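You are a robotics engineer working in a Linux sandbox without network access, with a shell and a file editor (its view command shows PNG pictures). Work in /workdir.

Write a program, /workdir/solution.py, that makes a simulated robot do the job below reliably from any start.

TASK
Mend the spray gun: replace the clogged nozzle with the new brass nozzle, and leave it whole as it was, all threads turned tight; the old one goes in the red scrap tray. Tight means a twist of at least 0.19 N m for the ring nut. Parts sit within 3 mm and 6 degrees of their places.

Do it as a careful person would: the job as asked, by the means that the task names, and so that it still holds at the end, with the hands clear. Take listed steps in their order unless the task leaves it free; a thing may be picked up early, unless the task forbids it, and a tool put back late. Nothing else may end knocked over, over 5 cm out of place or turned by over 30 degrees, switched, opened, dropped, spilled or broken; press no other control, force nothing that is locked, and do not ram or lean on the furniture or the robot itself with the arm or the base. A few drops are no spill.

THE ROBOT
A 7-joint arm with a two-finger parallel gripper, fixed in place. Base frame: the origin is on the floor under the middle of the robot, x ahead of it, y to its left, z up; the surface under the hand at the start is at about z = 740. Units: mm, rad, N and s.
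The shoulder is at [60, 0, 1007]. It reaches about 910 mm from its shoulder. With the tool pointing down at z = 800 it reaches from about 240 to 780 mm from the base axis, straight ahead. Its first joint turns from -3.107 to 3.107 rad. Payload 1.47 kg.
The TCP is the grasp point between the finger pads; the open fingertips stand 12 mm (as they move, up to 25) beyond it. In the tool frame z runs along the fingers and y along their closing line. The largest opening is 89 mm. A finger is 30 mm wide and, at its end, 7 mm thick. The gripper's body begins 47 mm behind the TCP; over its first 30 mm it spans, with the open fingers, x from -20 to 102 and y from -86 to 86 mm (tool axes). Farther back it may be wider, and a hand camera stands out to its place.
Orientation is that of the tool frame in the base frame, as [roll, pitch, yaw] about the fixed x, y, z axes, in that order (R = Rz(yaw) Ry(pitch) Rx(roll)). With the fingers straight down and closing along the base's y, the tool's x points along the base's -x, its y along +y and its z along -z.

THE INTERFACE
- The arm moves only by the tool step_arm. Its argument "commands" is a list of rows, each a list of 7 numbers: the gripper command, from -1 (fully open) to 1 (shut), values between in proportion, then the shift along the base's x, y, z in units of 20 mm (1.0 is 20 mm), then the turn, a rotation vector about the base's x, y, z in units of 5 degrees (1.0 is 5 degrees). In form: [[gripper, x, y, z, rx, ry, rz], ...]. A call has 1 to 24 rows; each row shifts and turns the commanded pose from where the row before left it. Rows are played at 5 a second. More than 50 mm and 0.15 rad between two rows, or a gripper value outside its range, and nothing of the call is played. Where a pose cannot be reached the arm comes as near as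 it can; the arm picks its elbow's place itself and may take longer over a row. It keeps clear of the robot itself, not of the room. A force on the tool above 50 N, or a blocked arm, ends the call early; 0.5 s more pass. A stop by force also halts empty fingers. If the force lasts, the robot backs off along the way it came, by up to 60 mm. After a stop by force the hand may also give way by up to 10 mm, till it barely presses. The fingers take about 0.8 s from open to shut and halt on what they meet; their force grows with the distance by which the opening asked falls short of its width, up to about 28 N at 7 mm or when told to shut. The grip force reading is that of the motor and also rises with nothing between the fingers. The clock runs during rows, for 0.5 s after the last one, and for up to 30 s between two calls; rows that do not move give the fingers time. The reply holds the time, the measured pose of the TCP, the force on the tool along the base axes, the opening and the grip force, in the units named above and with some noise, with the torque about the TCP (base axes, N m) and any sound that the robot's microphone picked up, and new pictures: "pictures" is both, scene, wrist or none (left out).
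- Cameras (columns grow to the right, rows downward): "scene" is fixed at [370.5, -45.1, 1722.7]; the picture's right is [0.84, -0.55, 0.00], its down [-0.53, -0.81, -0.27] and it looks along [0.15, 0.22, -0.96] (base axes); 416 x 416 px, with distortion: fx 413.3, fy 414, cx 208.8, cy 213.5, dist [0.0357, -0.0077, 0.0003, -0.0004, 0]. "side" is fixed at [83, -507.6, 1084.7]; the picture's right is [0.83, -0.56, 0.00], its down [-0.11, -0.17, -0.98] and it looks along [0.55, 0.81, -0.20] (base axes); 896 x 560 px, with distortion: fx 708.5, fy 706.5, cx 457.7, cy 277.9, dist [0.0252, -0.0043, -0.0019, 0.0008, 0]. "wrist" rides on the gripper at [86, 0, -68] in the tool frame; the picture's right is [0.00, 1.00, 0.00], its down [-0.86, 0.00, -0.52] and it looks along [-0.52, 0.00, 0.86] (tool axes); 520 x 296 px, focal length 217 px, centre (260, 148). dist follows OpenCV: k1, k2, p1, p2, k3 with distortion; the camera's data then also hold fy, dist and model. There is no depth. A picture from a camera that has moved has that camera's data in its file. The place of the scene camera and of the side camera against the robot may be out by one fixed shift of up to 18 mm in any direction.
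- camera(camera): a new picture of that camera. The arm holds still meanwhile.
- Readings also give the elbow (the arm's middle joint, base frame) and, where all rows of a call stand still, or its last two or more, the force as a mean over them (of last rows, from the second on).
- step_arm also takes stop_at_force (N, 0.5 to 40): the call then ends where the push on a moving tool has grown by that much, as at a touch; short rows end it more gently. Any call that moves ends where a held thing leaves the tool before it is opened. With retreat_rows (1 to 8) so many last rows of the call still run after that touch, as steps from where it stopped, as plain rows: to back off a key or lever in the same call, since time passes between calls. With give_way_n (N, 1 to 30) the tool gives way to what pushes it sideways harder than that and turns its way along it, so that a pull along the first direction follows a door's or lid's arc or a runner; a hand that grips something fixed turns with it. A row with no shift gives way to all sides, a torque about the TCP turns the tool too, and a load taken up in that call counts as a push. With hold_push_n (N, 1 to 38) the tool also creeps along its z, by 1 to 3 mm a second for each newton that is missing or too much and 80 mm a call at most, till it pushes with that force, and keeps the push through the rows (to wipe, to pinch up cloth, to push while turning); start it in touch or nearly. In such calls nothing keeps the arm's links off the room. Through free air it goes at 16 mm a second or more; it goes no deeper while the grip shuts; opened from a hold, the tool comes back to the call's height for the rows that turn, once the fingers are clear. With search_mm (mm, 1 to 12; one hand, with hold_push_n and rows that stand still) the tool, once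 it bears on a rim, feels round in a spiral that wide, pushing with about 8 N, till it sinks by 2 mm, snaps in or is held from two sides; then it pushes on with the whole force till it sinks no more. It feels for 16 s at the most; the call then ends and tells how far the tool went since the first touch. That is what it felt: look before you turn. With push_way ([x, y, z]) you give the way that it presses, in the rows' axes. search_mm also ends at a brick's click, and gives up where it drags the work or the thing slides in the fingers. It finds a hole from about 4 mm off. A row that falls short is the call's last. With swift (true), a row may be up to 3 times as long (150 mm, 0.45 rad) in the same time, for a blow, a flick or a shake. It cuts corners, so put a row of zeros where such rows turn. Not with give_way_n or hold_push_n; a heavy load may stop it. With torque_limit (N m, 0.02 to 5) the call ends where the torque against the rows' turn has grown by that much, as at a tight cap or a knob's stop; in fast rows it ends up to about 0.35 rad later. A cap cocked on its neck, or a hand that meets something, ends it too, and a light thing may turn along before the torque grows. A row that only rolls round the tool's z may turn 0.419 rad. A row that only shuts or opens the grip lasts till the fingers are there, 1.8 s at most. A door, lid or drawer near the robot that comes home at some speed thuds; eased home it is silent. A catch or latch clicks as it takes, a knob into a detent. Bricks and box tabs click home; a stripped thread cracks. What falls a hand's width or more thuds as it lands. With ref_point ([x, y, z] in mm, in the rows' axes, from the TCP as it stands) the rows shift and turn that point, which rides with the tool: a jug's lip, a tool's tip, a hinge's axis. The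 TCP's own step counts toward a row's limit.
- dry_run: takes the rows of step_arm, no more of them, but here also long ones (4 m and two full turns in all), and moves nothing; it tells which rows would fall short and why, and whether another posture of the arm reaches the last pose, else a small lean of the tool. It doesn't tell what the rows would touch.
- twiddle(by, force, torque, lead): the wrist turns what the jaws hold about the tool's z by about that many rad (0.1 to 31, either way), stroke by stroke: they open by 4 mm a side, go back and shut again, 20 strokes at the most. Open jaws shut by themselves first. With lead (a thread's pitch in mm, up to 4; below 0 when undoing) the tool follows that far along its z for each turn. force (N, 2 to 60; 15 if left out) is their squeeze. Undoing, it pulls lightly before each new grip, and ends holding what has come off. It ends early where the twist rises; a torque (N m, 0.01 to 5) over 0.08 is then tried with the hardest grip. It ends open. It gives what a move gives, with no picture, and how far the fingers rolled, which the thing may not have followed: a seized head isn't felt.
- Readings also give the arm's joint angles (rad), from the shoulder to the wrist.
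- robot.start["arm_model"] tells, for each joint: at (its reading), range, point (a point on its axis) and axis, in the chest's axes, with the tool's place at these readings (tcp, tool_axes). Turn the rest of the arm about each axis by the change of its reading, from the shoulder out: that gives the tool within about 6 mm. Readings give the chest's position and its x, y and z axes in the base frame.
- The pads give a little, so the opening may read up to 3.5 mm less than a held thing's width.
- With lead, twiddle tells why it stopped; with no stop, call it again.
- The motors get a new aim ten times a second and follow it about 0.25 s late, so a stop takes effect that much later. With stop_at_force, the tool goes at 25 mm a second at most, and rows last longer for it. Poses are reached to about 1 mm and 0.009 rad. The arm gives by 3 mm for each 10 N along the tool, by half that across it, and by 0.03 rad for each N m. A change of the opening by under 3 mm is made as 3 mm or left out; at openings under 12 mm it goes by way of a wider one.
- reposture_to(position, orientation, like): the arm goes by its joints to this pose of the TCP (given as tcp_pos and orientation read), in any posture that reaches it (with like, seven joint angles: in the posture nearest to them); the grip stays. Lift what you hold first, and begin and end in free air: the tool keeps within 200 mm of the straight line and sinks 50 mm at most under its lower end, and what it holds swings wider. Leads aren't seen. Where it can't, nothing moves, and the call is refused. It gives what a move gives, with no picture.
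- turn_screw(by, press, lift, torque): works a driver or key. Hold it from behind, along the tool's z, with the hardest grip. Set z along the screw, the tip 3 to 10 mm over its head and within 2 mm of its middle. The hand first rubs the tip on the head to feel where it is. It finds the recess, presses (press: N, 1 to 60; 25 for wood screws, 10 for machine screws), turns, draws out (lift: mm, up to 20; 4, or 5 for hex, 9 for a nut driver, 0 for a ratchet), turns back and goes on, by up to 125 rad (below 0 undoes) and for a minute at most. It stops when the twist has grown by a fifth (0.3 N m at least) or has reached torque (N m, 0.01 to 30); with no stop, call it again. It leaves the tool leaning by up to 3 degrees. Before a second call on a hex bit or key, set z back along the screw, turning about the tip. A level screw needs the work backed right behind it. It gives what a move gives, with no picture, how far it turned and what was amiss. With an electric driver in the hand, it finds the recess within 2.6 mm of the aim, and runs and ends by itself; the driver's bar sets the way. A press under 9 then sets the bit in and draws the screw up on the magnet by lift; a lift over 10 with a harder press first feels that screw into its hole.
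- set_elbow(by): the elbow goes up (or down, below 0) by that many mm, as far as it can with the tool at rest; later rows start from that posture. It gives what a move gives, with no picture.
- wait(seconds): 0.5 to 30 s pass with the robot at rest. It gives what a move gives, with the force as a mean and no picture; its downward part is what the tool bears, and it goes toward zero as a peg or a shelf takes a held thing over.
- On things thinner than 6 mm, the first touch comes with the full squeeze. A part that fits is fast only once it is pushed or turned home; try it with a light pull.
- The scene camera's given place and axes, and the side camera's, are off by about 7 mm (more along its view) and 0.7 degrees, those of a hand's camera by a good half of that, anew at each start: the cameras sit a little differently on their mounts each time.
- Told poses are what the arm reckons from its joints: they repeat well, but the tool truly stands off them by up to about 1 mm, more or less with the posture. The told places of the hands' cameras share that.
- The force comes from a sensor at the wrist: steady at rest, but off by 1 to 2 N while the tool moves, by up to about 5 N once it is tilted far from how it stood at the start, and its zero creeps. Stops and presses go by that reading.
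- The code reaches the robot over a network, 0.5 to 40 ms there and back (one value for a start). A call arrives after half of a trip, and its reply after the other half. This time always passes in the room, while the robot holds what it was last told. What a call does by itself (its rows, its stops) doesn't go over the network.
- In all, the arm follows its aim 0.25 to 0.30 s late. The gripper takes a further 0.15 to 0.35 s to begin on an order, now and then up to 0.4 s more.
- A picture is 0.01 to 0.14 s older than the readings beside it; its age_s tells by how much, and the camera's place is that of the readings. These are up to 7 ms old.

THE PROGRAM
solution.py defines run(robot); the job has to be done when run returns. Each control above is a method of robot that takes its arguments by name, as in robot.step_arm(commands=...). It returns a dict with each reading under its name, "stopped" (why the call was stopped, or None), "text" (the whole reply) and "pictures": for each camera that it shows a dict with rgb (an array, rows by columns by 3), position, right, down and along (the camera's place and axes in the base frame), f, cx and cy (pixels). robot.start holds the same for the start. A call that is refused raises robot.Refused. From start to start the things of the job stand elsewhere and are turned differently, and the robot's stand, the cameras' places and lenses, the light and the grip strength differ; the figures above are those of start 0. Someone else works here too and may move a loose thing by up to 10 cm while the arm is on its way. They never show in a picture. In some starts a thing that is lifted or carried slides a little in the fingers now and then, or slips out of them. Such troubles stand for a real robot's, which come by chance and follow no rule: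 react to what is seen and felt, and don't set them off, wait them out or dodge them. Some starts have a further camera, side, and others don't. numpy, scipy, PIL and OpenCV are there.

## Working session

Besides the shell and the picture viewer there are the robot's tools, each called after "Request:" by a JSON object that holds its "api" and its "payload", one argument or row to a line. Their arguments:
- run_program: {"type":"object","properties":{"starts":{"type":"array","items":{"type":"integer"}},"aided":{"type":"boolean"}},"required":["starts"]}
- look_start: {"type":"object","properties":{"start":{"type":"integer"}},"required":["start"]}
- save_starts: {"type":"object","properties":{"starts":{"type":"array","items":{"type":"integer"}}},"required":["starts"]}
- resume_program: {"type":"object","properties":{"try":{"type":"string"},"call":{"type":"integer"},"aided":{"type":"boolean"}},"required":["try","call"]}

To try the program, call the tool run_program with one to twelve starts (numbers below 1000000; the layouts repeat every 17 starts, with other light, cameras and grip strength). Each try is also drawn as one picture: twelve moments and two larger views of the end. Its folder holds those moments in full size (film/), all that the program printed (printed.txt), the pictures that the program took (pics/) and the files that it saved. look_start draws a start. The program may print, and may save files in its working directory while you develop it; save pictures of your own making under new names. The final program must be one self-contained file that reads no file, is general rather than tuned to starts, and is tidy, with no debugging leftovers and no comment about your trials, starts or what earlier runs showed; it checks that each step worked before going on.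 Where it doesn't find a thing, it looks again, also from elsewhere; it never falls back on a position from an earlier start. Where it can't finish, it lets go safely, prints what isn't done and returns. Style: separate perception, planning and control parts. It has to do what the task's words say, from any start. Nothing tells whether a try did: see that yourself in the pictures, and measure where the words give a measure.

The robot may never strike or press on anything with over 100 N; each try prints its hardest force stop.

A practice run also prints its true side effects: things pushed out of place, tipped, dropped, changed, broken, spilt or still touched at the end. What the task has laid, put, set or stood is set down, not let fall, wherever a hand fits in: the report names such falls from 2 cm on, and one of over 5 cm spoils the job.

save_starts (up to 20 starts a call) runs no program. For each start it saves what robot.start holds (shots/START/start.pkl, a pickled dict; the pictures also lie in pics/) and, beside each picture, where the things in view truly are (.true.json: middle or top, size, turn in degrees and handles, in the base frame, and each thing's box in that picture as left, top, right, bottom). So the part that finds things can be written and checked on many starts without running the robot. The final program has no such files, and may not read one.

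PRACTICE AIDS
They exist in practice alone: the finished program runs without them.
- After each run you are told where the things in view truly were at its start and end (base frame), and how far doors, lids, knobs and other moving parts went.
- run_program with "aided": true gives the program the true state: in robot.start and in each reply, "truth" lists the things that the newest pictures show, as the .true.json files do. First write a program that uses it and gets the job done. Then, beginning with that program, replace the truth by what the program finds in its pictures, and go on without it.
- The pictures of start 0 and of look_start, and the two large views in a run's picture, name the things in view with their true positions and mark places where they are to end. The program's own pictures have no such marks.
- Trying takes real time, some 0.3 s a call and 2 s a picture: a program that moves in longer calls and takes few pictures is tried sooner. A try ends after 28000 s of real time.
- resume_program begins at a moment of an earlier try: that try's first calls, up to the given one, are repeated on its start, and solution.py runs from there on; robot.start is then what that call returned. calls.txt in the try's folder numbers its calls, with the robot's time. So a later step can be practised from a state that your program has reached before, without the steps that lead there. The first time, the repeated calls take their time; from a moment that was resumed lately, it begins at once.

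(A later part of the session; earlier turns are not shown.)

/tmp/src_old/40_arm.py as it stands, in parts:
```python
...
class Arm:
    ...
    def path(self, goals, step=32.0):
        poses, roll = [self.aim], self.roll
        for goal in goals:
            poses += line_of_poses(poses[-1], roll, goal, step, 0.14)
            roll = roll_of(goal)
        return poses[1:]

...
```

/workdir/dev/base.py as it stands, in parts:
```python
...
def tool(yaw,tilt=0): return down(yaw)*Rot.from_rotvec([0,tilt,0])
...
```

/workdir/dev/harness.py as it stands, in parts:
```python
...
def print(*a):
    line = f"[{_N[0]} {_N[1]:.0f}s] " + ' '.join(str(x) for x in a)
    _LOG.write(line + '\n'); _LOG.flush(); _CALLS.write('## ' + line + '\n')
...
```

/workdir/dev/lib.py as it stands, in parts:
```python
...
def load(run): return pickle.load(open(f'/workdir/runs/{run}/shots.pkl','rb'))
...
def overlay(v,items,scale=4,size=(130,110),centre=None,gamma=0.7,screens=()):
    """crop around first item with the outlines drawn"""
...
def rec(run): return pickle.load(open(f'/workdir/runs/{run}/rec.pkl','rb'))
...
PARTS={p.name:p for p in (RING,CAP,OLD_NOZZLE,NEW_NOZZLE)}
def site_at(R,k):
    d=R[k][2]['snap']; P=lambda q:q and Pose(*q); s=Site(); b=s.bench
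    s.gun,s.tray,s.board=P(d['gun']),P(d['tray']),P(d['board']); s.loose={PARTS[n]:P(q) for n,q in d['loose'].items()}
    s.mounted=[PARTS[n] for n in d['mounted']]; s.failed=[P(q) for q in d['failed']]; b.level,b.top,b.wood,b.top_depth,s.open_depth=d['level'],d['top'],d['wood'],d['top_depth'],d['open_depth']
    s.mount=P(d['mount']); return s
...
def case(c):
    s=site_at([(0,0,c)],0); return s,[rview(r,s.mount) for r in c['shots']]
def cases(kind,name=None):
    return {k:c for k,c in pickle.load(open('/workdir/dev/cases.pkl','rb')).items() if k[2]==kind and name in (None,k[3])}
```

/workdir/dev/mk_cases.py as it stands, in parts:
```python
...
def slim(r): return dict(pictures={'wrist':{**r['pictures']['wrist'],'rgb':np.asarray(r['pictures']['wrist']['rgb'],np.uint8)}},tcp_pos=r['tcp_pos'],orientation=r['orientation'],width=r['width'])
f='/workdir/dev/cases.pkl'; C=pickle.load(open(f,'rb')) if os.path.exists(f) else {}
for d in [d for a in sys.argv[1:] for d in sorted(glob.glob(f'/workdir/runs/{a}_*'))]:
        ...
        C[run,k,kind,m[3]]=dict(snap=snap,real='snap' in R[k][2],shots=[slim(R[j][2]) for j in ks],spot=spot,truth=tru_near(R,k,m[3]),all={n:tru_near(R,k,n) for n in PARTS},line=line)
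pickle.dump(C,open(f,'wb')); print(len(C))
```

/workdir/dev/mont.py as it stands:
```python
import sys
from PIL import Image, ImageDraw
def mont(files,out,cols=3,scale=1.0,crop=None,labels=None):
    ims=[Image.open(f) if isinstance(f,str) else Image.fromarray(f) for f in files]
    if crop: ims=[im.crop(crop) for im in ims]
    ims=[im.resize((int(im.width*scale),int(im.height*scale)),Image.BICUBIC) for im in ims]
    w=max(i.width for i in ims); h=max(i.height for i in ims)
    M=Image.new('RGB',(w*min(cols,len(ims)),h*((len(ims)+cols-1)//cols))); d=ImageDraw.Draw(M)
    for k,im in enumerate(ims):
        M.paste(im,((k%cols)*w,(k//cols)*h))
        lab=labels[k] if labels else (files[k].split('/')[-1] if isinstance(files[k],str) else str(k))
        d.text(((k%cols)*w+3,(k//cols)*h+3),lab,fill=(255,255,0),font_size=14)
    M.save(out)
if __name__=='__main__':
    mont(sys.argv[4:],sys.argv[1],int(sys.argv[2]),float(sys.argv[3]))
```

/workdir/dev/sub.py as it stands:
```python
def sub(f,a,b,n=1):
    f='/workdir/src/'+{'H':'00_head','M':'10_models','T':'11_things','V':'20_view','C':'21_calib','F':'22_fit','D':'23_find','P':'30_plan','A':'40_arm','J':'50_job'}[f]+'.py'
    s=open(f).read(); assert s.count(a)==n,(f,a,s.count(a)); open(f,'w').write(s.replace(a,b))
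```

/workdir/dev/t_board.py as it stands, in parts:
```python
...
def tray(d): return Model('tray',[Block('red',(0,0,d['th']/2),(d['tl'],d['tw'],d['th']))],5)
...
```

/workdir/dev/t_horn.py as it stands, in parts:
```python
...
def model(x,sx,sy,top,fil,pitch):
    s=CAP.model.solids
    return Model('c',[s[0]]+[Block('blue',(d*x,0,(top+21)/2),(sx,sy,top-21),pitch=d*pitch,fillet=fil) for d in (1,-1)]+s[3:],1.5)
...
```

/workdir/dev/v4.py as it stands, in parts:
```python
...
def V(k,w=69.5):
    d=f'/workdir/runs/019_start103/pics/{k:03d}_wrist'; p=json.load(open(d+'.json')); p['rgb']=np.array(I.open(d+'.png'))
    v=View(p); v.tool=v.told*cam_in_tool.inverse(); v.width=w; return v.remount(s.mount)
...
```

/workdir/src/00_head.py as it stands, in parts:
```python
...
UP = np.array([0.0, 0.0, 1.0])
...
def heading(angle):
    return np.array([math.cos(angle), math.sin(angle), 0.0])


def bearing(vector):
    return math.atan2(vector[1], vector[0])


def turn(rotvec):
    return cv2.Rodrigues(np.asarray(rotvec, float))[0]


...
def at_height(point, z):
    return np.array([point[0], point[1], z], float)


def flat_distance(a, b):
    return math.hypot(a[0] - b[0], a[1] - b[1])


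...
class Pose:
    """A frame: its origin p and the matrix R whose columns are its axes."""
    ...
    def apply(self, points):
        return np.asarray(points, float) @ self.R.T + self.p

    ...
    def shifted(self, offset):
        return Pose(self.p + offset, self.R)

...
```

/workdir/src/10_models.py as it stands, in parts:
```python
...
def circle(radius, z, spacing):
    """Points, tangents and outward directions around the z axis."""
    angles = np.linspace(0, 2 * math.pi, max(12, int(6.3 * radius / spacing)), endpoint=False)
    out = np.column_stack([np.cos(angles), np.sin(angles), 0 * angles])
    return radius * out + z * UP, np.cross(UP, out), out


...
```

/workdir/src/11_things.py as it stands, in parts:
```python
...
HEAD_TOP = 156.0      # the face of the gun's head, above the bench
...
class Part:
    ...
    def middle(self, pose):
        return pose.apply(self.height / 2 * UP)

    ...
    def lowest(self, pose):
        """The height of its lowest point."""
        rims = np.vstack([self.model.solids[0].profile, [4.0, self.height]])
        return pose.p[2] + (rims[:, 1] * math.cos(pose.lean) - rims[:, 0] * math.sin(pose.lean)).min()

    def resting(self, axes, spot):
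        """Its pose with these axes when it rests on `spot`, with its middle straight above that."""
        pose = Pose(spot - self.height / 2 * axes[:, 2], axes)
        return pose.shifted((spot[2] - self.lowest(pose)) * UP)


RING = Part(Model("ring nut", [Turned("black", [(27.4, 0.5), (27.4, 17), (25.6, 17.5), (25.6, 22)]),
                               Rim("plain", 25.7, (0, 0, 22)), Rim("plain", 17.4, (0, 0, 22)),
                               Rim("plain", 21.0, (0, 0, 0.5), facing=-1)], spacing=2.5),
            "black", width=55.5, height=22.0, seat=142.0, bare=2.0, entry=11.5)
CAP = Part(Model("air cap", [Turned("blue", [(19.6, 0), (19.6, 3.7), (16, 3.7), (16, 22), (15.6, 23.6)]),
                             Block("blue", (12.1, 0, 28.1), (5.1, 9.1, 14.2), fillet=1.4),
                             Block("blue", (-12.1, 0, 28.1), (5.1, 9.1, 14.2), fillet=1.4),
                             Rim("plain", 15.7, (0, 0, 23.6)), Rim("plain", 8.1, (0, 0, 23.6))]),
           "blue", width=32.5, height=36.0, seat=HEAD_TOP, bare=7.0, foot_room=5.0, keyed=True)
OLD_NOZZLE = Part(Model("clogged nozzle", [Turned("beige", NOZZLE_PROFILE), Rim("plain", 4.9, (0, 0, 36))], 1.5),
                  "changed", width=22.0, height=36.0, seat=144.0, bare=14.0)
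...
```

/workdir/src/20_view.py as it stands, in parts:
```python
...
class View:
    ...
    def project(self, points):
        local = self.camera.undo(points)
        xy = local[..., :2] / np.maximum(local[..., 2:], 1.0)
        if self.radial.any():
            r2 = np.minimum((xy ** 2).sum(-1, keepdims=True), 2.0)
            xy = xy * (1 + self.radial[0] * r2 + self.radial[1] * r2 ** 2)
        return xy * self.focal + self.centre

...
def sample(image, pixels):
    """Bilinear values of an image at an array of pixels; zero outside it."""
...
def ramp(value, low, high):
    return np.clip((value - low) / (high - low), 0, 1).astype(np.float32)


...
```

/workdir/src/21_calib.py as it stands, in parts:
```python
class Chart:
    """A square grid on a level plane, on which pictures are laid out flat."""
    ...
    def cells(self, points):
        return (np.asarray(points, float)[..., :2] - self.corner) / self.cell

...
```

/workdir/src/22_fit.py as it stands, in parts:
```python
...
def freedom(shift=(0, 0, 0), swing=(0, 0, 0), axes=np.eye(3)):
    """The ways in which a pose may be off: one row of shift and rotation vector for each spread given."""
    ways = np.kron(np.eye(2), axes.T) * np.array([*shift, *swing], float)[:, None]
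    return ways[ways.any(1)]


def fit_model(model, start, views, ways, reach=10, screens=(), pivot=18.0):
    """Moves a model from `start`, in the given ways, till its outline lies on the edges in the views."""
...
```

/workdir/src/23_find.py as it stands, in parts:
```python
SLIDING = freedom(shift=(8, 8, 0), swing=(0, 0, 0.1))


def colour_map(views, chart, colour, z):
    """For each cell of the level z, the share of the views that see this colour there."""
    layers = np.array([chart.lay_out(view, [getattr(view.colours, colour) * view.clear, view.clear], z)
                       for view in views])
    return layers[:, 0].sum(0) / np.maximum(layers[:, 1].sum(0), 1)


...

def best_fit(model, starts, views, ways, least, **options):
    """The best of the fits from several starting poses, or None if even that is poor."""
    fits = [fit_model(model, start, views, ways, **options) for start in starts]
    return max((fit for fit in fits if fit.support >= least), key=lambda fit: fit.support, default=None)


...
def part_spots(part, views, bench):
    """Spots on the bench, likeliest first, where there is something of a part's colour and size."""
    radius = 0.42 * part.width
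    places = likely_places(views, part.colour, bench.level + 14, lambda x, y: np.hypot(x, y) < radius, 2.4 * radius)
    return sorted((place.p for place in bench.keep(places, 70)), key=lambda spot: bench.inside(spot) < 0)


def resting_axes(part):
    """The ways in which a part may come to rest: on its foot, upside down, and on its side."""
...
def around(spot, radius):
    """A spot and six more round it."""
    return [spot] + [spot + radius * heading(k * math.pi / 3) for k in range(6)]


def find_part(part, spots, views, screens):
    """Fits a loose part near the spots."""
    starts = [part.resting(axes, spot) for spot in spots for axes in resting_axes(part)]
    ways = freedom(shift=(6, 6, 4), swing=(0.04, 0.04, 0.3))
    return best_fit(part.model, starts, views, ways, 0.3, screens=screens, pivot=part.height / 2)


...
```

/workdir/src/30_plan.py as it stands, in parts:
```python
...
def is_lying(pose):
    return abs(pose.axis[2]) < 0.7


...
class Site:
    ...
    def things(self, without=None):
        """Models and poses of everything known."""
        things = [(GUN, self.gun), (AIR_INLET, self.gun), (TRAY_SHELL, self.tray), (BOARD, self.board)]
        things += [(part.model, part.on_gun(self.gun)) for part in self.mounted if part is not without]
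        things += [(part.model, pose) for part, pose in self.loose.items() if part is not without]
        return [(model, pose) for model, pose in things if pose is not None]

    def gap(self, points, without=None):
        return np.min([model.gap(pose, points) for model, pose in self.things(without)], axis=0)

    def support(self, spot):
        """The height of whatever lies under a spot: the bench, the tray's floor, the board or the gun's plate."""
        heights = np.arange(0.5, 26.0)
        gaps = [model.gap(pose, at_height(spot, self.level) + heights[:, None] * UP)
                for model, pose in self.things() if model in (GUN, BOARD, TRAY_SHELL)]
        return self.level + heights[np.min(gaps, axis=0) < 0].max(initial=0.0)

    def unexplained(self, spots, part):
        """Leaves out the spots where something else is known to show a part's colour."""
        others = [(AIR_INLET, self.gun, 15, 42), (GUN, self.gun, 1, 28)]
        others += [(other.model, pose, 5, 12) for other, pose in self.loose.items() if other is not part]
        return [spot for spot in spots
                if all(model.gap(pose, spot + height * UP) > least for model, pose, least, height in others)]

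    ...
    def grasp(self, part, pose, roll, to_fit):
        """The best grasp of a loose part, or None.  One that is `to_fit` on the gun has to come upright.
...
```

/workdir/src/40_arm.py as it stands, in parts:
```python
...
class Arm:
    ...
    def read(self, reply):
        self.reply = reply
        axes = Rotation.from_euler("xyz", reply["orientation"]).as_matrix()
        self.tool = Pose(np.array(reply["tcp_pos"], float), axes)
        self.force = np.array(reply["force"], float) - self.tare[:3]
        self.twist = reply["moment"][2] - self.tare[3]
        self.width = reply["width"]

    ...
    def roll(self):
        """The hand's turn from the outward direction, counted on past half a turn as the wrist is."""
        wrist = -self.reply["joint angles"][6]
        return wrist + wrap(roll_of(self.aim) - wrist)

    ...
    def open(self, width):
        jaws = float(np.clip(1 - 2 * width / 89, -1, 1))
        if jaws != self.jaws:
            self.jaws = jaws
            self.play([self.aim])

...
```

```bash
cd /workdir/dev && free -g | head -2 && python - <<'E'
import pickle
C=pickle.load(open('cases.pkl','rb'))
for kind in ('examine','head','pick'): pickle.dump({k:c for k,c in C.items() if k[2]==kind},open(f'cases_{kind}.pkl','wb'))
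E
rm cases.pkl
sed -i "s#return {k:c for k,c in pickle.load(open('/workdir/dev/cases.pkl','rb')).items() if k\[2\]==kind and name in (None,k\[3\])}#return {k:c for k,c in pickle.load(open(f'/workdir/dev/cases_{kind}.pkl','rb')).items() if name in (None,k[3])}#" lib.py
python - <<'E'
s=open('mk_cases.py').read()
s=s.replace("f='/workdir/dev/cases.pkl'; C=pickle.load(open(f,'rb')) if os.path.exists(f) else {}","C={k:c for kind in ('examine','head','pick') for k,c in cases(kind).items()}")
s=s.replace("pickle.dump(C,open(f,'wb')); print(len(C))","for kind in ('examine','head','pick'): pickle.dump({k:c for k,c in C.items() if k[2]==kind},open(f'/workdir/dev/cases_{kind}.pkl','wb'))\nprint(len(C))")
open('mk_cases.py','w').write(s)
E
cat > t_ring.py <<'E'
from v4 import *
import v4,lib
ALL=freedom((6,6,4),(0.04,0.04,0.3)); REST=freedom((6,6,0),(0,0,0.3))
def v0(part,spots,views,screens):
    return best_fit(part.model,[part.resting(a,q) for q in spots for a in resting_axes(part)],views,ALL,0,screens=screens,pivot=part.height/2)
def v1(part,spots,views,screens,W=(REST,),n=4):
    o=dict(screens=screens,pivot=part.height/2)
    rough=sorted((fit_model(part.model,part.resting(a,q),views,w,**o) for q in spots for a in resting_axes(part) for w in W),key=lambda f:-f.support)
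    return best_fit(part.model,[f.pose.shifted(d) for f in rough[:n] for d in around(0*UP,4)],views,ALL,0,reach=4,**o)
def v2(part,spots,views,screens):
    return v1(part,[q for spot in spots for q in around(spot,7)],views,screens)
def grey(v):
    c=v.colours; red, green, blue = np.moveaxis(c.log, -1, 0)
    warm, yellow, light = red - green, green - blue, c.log.mean(-1)
    likely = (warm > 0.02) & (warm < 0.45) & (yellow > 0.12) & (yellow < 0.65) & (light > 4.2)
    warm, yellow, light = (x - np.median(x[likely]) for x in (warm, yellow, light))
    c.black=np.maximum(c.black,0.6*ramp(warm+yellow,-0.25,-0.42)*(1-c.green)*(1-c.blue))
if __name__=='__main__':
  for a,b in ((186,189),(203,205),(210,212),(220,222),(237,239),(243,245),(276,278),(307,309),(322,324),(343,345),(359,361)):
    views=[V(a),V(b)]; spots=part_spots(RING,views,s.bench)[:1]; out=[]
    for g in (0,1):
        if g: [grey(v) for v in views]
        for f in (v0,v1,v2):
            t0=time.time(); r=f(RING,spots,views,s.things(RING)); out.append(f"{r.support:.2f}/{math.degrees(r.pose.lean):3.0f}/{math.degrees(bearing(r.pose.axis)) if is_lying(r.pose) else 0:4.0f}")
    print(a,*out,sep='   ')
E
OMP_NUM_THREADS=1 python t_ring.py
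```

```text
               total        used        free      shared  buff/cache   available
Mem:               3           0           2           0           1           3
186   0.31/169/   0   0.50/178/   0   0.50/178/   0   0.55/179/   0   0.56/178/   0   0.56/178/   0
203   0.34/169/   0   0.49/178/   0   0.49/178/   0   0.55/178/   0   0.54/178/   0   0.54/178/   0
210   0.30/169/   0   0.47/178/   0   0.47/178/   0   0.53/178/   0   0.53/178/   0   0.53/178/   0
220   0.26/  4/   0   0.49/178/   0   0.49/178/   0   0.54/178/   0   0.53/178/   0   0.53/178/   0
237   0.34/170/   0   0.49/178/   0   0.50/178/   0   0.55/178/   0   0.55/178/   0   0.55/178/   0
243   0.50/178/   0   0.49/178/   0   0.49/178/   0   0.53/178/   0   0.54/178/   0   0.54/178/   0
276   0.32/ 95/  33   0.56/ 90/-149   0.56/ 90/-149   0.33/ 91/  24   0.62/ 90/-149   0.62/ 90/-149
307   0.33/ 93/  23   0.61/ 90/-150   0.61/ 90/-150   0.42/ 90/  28   0.65/ 90/-150   0.65/ 90/-150
322   0.57/179/   0   0.57/179/   0   0.57/179/   0   0.57/179/   0   0.57/179/   0   0.57/179/   0
343   0.25/ 94/  40   0.56/ 90/-150   0.56/ 90/-150   0.34/ 92/  21   0.63/ 90/-151   0.63/ 90/-150
359   0.52/ 90/-150   0.52/ 90/-150   0.52/ 90/-150   0.56/ 90/-150   0.57/ 90/-150   0.56/ 90/-150
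```

```bash
cd /workdir && grep -n "\.seen" src/*.py; cat dev/sub.py; cat > /tmp/e1.py <<'E'
exec(open('/workdir/dev/sub.py').read())
sub('F','''SLIDING = freedom(shift=(8, 8, 0), swing=(0, 0, 0.1))
''','''SLIDING = freedom(shift=(8, 8, 0), swing=(0, 0, 0.1))
TUMBLING = freedom(shift=(6, 6, 4), swing=(0.06, 0.06, 0.3))
''')
sub('D','''def best_fit(model, starts, views, ways, least, **options):
    """The best of the fits from several starting poses, or None if even that is poor."""
    fits = [fit_model(model, start, views, ways, **options) for start in starts]
    return max((fit for fit in fits if fit.support >= least), key=lambda fit: fit.support, default=None)
''','''def good_fits(model, starts, views, ways, least=0.0, least_seen=0.0, **options):
    """The fits from several starting poses, best first, without the poor ones."""
    fits = [fit_model(model, start, views, ways, **options) for start in starts]
    return sorted((fit for fit in fits if fit.support >= least and fit.seen >= least_seen), key=lambda f: -f.support)


def best_fit(*arguments, **options):
    return next(iter(good_fits(*arguments, **options)), None)
''')
sub('D','''    """Fits a loose part near the spots."""
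    starts = [part.resting(axes, spot) for spot in spots for axes in resting_axes(part)]
    ways = freedom(shift=(6, 6, 4), swing=(0.04, 0.04, 0.3))
    return best_fit(part.model, starts, views, ways, 0.3, screens=screens, pivot=part.height / 2)
''','''    """Fits a loose part near the spots: roughly as it would rest there, then finely and free to lean on things."""
    options = dict(least_seen=0.35, screens=screens, pivot=part.height / 2)
    starts = [part.resting(axes, spot) for spot in spots for axes in resting_axes(part)]
    rough = [fit for ways, count in ((freedom((6, 6, 0), (0, 0, 0.3)), 4), (TUMBLING, 2))
             for fit in good_fits(part.model, starts, views, ways, **options)[:count]]
    starts = [fit.pose.shifted(offset) for fit in rough for offset in around(0 * UP, 4)]
    return best_fit(part.model, starts, views, TUMBLING, FOUND, reach=4, **options)
''')
sub('D','''def colour_map(''','''FOUND = 0.38   # the least support with which a loose part counts as found


def colour_map(''')
E
python /tmp/e1.py; cd dev; cat > t_bench.py <<'E'
from lib import *
import lib
from multiprocessing import Pool
lib.FOUND=0.0
def one(kc):
    k,c=kc; s,V=case(c); part=PARTS[k[3]]; spot=c['spot']; t=c['truth']
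    if part is OLD_NOZZLE: spots=around(spot,12)+[spot+24*heading(a) for a in np.arange(12)*math.pi/6]
    else: spots=s.unexplained(part_spots(part,V,s.bench),part)[:3]
    spots=[at_height(n,z) for n in spots if flat_distance(n,spot)<200 for z in {s.level,s.support(n)}]
    t0=time.process_time(); f=find_part(part,spots,V,s.things(part))
    if not f: return k,0,999,0,t['tilt'],flat_distance(spot,t['centre']),t['centre'][2],0,0
    return k,f.support,np.linalg.norm(part.middle(f.pose)-[0,0,s.level-740]-t['centre']),math.degrees(f.pose.lean),t['tilt'],flat_distance(spot,t['centre']),t['centre'][2],f.seen,time.process_time()-t0
if __name__=='__main__':
    C=cases('examine'); C={k:c for k,c in C.items() if len(sys.argv)<2 or any(k[0].startswith(a) for a in sys.argv[1:])}
    out=Pool(2).map(one,C.items(),4); pickle.dump(out,open('bench.pkl','wb'))
    for name in PARTS:
        o=[r for r in out if r[0][3]==name]
        good=[r for r in o if r[2]<3 and abs(r[3]-r[4])<8]; bad=[r for r in o if r not in good]
        print(name,len(o),'good',len(good),np.sort([r[1] for r in good])[:8],'err',np.percentile([r[2] for r in good],[50,95]) if good else '','cpu',max((r[8] for r in o),default=0))
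        for r in sorted(bad,key=lambda r:-r[1]):
            if r[1]>0.33 or (r[5]<25 and r[6]<800): print('   ',r[0][:2],'sup %.2f err %.0f lean %.0f/%.0f d %.0f z %.0f seen %.2f'%r[1:8])
E
time OMP_NUM_THREADS=1 timeout 570 python t_bench.py
```

```text
def sub(f,a,b,n=1):
    f='/workdir/src/'+{'H':'00_head','M':'10_models','T':'11_things','V':'20_view','C':'21_calib','F':'22_fit','D':'23_find','P':'30_plan','A':'40_arm','J':'50_job'}[f]+'.py'
    s=open(f).read(); assert s.count(a)==n,(f,a,s.count(a)); open(f,'w').write(s.replace(a,b))
ring nut 73 good 39 [0.48 0.49 0.49 0.5  0.5  0.51 0.51 0.52] err [1.24 1.76] cpu 2.122778087000029
    ('018_start30', 73) sup 0.62 err 173 lean 87/0 d 60 z 904 seen 0.09
    ('017_start17', 73) sup 0.61 err 138 lean 86/0 d 23 z 751 seen 0.35
    ('018_start29', 76) sup 0.50 err 173 lean 89/0 d 59 z 904 seen 0.13
    ('018_start30', 113) sup 0.42 err 169 lean 91/0 d 47 z 904 seen 0.16
    ('018_start29', 114) sup 0.38 err 226 lean 91/0 d 56 z 904 seen 0.50
    ('018_start30', 117) sup 0.37 err 166 lean 89/0 d 101 z 904 seen 0.21
air cap 46 good 40 [0.48 0.51 0.52 0.53 0.53 0.53 0.54 0.54] err [1.3  1.97] cpu 2.2374411620000387
    ('017_start10', 142) sup 0.81 err 5 lean 100/100 d 157 z 757 seen 0.46
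    ('018_start32', 204) sup 0.61 err 29 lean 174/0 d 1 z 758 seen 1.00
    ('018_start32', 180) sup 0.32 err 12 lean 173/134 d 6 z 756 seen 1.00
clogged nozzle 60 good 9 [0.47 0.48 0.49 0.53 0.53 0.57 0.68 0.71] err [1.11 1.93] cpu 13.135808803999993
    ('018_start21', 165) sup 0.58 err 250 lean 90/90 d 274 z 751 seen 0.16
    ('017_start20', 124) sup 0.44 err 506 lean 90/0 d 530 z 762 seen 0.14
    ('017_start19', 170) sup 0.35 err 499 lean 89/90 d 516 z 755 seen 0.05
    ('017_start19', 199) sup 0.35 err 3 lean 90/90 d 41 z 755 seen 1.00
    ('017_start19', 139) sup 0.33 err 432 lean 90/90 d 418 z 755 seen 0.56
    ('017_start19', 222) sup 0.33 err 433 lean 90/90 d 415 z 755 seen 0.56
brass nozzle 99 good 83 [0.53 0.53 0.54 0.55 0.55 0.56 0.56 0.57] err [1.09 1.99] cpu 1.0896648489999734
    ('017_start16', 163) sup 0.49 err 6 lean 91/90 d 80 z 751 seen 1.00Traceback (most recent call last):
  File "/tmp/e1.py", line 2, in <module>
    sub('F','''SLIDING = freedom(shift=(8, 8, 0), swing=(0, 0, 0.1))
    ~~~^^^^^^^^^^^^^^^^^^^^^^^^^^^^^^^^^^^^^^^^^^^^^^^^^^^^^^^^^^^^^
    ''','''SLIDING = freedom(shift=(8, 8, 0), swing=(0, 0, 0.1))
    ^^^^^^^^^^^^^^^^^^^^^^^^^^^^^^^^^^^^^^^^^^^^^^^^^^^^^^^^^^^^
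    TUMBLING = freedom(shift=(6, 6, 4), swing=(0.06, 0.06, 0.3))
    ^^^^^^^^^^^^^^^^^^^^^^^^^^^^^^^^^^^^^^^^^^^^^^^^^^^^^^^^^^^^
    ''')
    ^^^^
  File "<string>", line 3, in sub
AssertionError: ('/workdir/src/22_fit.py', 'SLIDING = freedom(shift=(8, 8, 0), swing=(0, 0, 0.1))\n', 0)

real	5m5.732s
user	10m2.561s
sys	0m4.108s
```

```bash
cd /workdir && sed -i "s/^sub('F','''SLIDING/sub('D','''SLIDING/" /tmp/e1.py && python /tmp/e1.py && cd dev && (OMP_NUM_THREADS=1 python t_bench.py > bench.txt 2>&1; echo done >> bench.txt) & 
cd /workdir/dev; cat > t_bare.py <<'E'
from lib import *
def roughness(view,gun):
    angles=np.arange(72)*math.tau/72; radii=np.arange(10.5,18.1,0.75)
    pts=gun.p+HEAD_TOP*UP+radii[:,None,None]*np.column_stack([np.cos(angles),np.sin(angles),0*angles])
    log=sample(view.colours.log,view.project(pts))
    d=np.roll(log,2,axis=1)-np.roll(log,-1,axis=1); g=d.mean(-1,keepdims=True)
    p=np.sqrt(g[...,0]**2+3*((d-g)**2).sum(-1))
    chroma=log-log.mean(-1,keepdims=True)
    return np.sort(p.max(1))[len(radii)//2], np.sort(np.linalg.norm(chroma-np.median(chroma,(0,1)),axis=-1).max(1))[len(radii)//2]
rows=[]
for k,c in cases('head').items():
    s,V=case(c); on=[n[:4] for n,t in c['all'].items() if t and t['centre'][2]>850]
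    gun=Pose(c['spot'],s.gun.R)
    rows.append((tuple(on),k[:2],[roughness(v,gun) for v in V]))
import collections
D=collections.defaultdict(list)
for on,k,r in rows: D[on].append((np.max(r,0),np.min(r,0),k))
for on,v in D.items():
    a=np.array([x[0] for x in v]); print(on,len(v),'max over views: edge',a[:,0].min().round(2),a[:,0].max().round(2),'chroma',a[:,1].min().round(2),a[:,1].max().round(2))
    if len(v)<8: print([(x[2],x[0].round(2)) for x in v])
E
python t_bare.py; sleep 420; cat bench.txt
```

```text
('bras',) 34 max over views: edge 1.1 2.22 chroma 0.85 1.21
('air ', 'bras') 28 max over views: edge 1.98 2.46 chroma 0.96 1.42
('ring', 'air ', 'bras') 56 max over views: edge 1.92 2.63 chroma 0.67 1.39
('clog',) 5 max over views: edge 0.62 0.81 chroma 0.18 0.27
[(('016_start7', 101), array([0.62, 0.27], dtype=float32)), (('017_start20', 96), array([0.77, 0.27], dtype=float32)), (('018_start23', 95), array([0.64, 0.26], dtype=float32)), (('018_start25', 110), array([0.66, 0.18], dtype=float32)), (('018_start32', 114), array([0.81, 0.23], dtype=float32))]
('air ', 'clog') 4 max over views: edge 2.12 2.26 chroma 0.71 0.78
[(('017_start11', 87), array([2.14, 0.75], dtype=float32)), (('017_start12', 87), array([2.12, 0.71], dtype=float32)), (('018_start22', 91), array([2.12, 0.78], dtype=float32)), (('018_start25', 85), array([2.26, 0.71], dtype=float32))]
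() 6 max over views: edge 0.04 0.06 chroma 0.01 0.02
[(('018_start21', 169), array([0.04, 0.01], dtype=float32)), (('018_start22', 173), array([0.06, 0.02], dtype=float32)), (('018_start25', 162), array([0.04, 0.02], dtype=float32)), (('018_start26', 158), array([0.05, 0.01], dtype=float32)), (('018_start28', 169), array([0.05, 0.02], dtype=float32)), (('020_start36', 96), array([0.06, 0.01], dtype=float32))]
('ring', 'air ', 'clog') 9 max over views: edge 2.32 2.47 chroma 0.71 0.77
```

```bash
cd /workdir/dev; for i in $(seq 56); do grep -q done bench.txt && break; sleep 10; done; cat bench.txt
```

```text
ring nut 73 good 39 [0.48 0.49 0.5  0.5  0.51 0.51 0.51 0.51] err [1.25 1.74] cpu 6.8266398910000134
    ('017_start17', 73) sup 0.61 err 138 lean 86/0 d 23 z 751 seen 0.35
    ('018_start29', 114) sup 0.42 err 217 lean 93/0 d 56 z 904 seen 0.52
    ('018_start29', 80) sup 0.37 err 258 lean 96/0 d 113 z 904 seen 0.50
    ('018_start30', 113) sup 0.34 err 170 lean 97/0 d 47 z 904 seen 0.37
air cap 46 good 41 [0.52 0.53 0.53 0.53 0.53 0.54 0.54 0.54] err [1.27 1.99] cpu 7.355566431999932
    ('017_start10', 142) sup 0.83 err 5 lean 99/100 d 157 z 757 seen 0.47
    ('018_start32', 204) sup 0.71 err 29 lean 167/0 d 1 z 758 seen 1.00
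clogged nozzle 60 good 13 [0.47 0.48 0.49 0.51 0.53 0.53 0.55 0.56] err [1.11 2.59] cpu 31.511832379999987
    ('017_start20', 151) sup 0.36 err 354 lean 91/0 d 366 z 762 seen 1.00
    ('017_start19', 139) sup 0.34 err 431 lean 89/90 d 418 z 755 seen 0.56
    ('017_start19', 166) sup 0.34 err 434 lean 91/90 d 418 z 755 seen 0.50
    ('017_start20', 124) sup 0.34 err 509 lean 90/0 d 530 z 762 seen 0.52
    ('017_start19', 118) sup 0.33 err 7 lean 89/90 d 42 z 755 seen 0.97
    ('017_start19', 178) sup 0.33 err 59 lean 85/90 d 43 z 755 seen 1.00
    ('017_start19', 222) sup 0.33 err 431 lean 90/90 d 415 z 755 seen 0.56
brass nozzle 99 good 84 [0.53 0.54 0.54 0.55 0.56 0.56 0.56 0.56] err [1.17 1.99] cpu 4.251055006000001
done
```

```bash
cd /workdir/dev; cat > v6.py <<'E'
from lib import *
import lib
lib.FOUND=0
C=cases('examine'); ims=[]
for key in sys.argv[1:]:
    run,k=key.split(':'); k,c=next((q,c) for q,c in C.items() if q[:2]==(run,int(k)))
    s,V=case(c); part=PARTS[k[3]]; spot=c['spot']
    if part is OLD_NOZZLE: spots=around(np.array([*c['truth']['centre'][:2],s.level]),8)
    else: spots=s.unexplained(part_spots(part,V,s.bench),part)[:3]
    print(k,spot,spots[:3],c['truth']['centre'],[v.tool.p for v in V])
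    spots=[at_height(n,z) for n in spots if flat_distance(n,spot)<200 for z in {s.level,s.support(n)}]
    f=find_part(part,spots,V,s.things(part)); print(f.support,f.seen,part.middle(f.pose),part.lowest(f.pose)-s.level)
    ims+=[overlay(v,[(part.model,f.pose)],scale=3,size=(120,100),centre=v.project(part.middle(f.pose))) for v in V]
mont(ims,'/workdir/pics/a.png',4)
E
python v6.py 017_start17:73 018_start32:204 018_start32:180 017_start19:118 017_start10:142 017_start19:199
```

```text
('017_start17', 73, 'examine', 'ring nut') [364.7 174.7 738.8] [array([346.  , 166.  , 738.79]), array([235.  , 148.  , 738.79]), array([211.  , 217.  , 738.79])] [346.0, 161.0, 751.0] [array([364.7, 175.1, 844. ]), array([364.6, 174.9, 843.9])]
0.6090962694961664 0.35202492211838005 [218.03 211.38 763.73] -3.0657962683557116
('018_start32', 204, 'examine', 'air cap') [ 490.  -150.2  738.7] [array([ 496.  , -155.  ,  738.75])] [490.0, -149.0, 758.0] [array([ 490.3, -150.3,  843.9]), array([ 489.9, -150.7,  844.2])]
0.7074878619121228 1.0 [ 487.97 -148.06  727.51] -29.678358280351063
('018_start32', 180, 'examine', 'air cap') [ 520.  -179.   738.7] [array([ 520.  , -176.  ,  738.75])] [522.0, -173.0, 756.0] [array([ 519.7, -179.3,  844.6]), array([ 520.7, -179.2,  844.5])]
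0.6331400061169099 1.0 [ 522.55 -173.99  754.85] 0.6244978970324837
('017_start19', 118, 'examine', 'clogged nozzle') [658.  205.  740.3] [array([682.  , 170.  , 740.27]), array([690.  , 170.  , 740.27]), array([686.  , 176.93, 740.27])] [682.0, 170.0, 755.0] [array([658. , 205.5, 845.3]), array([658.2, 205.8, 845.5])]
0.6710677044273234 1.0 [681.47 169.45 755.72] 4.607763724116239
('017_start10', 142, 'examine', 'air cap') [476.8 195.1 740.6] [array([634.  , 211.  , 740.62])] [633.0, 211.0, 757.0] [array([476.6, 195.5, 970.3]), array([476.9, 194.8, 970.3])]
0.8250117949051412 0.46875 [635.3  210.09 752.89] -4.969665022860568
('017_start19', 199, 'examine', 'clogged nozzle') [658.  202.  740.3] [array([683.  , 170.  , 740.27]), array([691.  , 170.  , 740.27]), array([687.  , 176.93, 740.27])] [683.0, 170.0, 755.0] [array([658.1, 201.3, 845.3]), array([658.4, 201.5, 844.9])]
0.7739712518459642 1.0 [682.23 169.24 754.89] 3.76019828100425
```

View /workdir/pics/a.png

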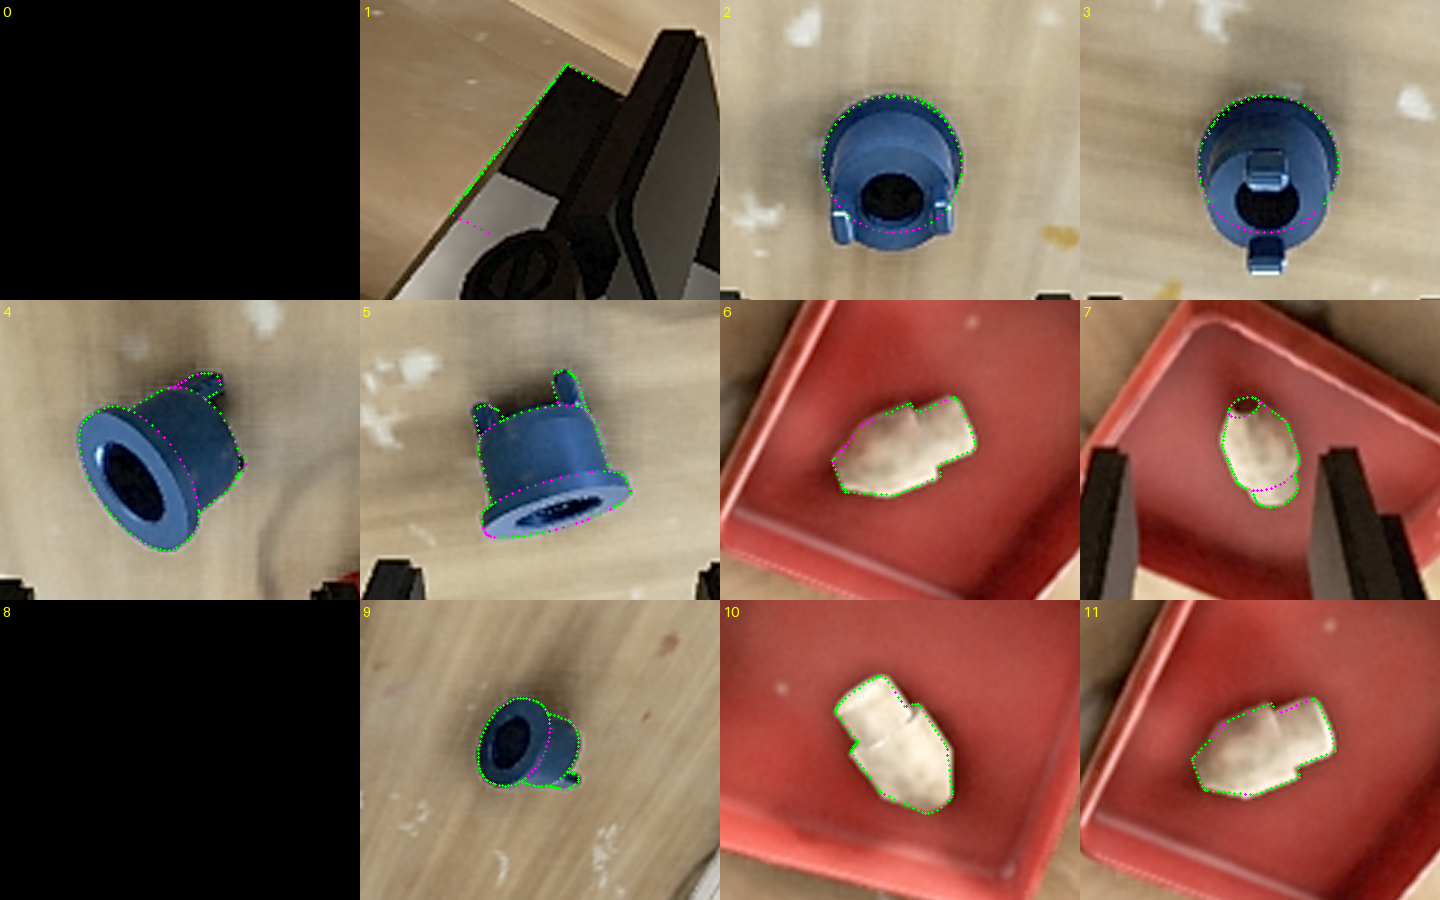

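```bash
cd /workdir/dev; cat > t_room.py <<'E'
from lib import *
import PIL.Image as I
from multiprocessing import Pool
R=rec(sys.argv[1]); s=site_at(R,100); s.loose={}; s.failed=[]; s.mounted=[]; del R
rng=np.random.default_rng(0)
def body(part):
    return np.vstack([circle(r,z,4)[0] for r,z in part.model.solids[0].profile]+[[[0,0,part.height]]])
def one(a):
    name,spot,yaw,lying=a; part=PARTS[name]
    axes=turn(yaw*UP)@(turn([0,math.radians(101 if part is CAP else 90),0]) if lying else np.eye(3))
    pose=part.resting(axes,at_height(spot,s.support(spot)))
    if s.gap(pose.apply(body(part)+0)+0.6*UP).min()<0: return None
    g=s.grasp(part,pose,0.0,False); return name,spot,yaw,g is not None
if __name__=='__main__':
    A=[]
    for name,lying in (('brass nozzle',1),('air cap',1),('ring nut',0)):
        for _ in range(260): A.append((name,s.gun.apply([rng.uniform(-130,210),rng.uniform(-110,110),0]),rng.uniform(0,6.28),lying))
        for _ in range(130): A.append((name,s.tray.apply([rng.uniform(-50,50),rng.uniform(-40,40),0]),rng.uniform(0,6.28),lying))
    out=[o for o in Pool(2).map(one,A,8) if o]
    ims=[]
    for name in ('brass nozzle','air cap','ring nut'):
        ch=Chart((s.gun.p+s.tray.p)/2,640,1.3); im=np.full((ch.count,ch.count,3),255,np.uint8)
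        for z,c in ((10,200),(60,150),(105,110)): im[s.gap(np.dstack([ch.xy,np.full(ch.xy.shape[:2],s.level+z)]))<0]=c
        o=[x for x in out if x[0]==name]; print(name,len(o),sum(not x[3] for x in o))
        for _,p,yaw,ok in o: cv2.line(im,*[tuple(ch.cells(p+k*6*heading(yaw)).astype(int)) for k in (-1,1)],(0,170,0) if ok else (255,0,0),2)
        ims.append(im)
    mont(ims,'/workdir/pics/a.png',3)
E
time OMP_NUM_THREADS=1 timeout 560 python t_room.py 018_start25
```

```text
brass nozzle 181 31
air cap 168 38
ring nut 199 18
real	0m48.473s
user	1m31.535s
sys	0m0.305s
```

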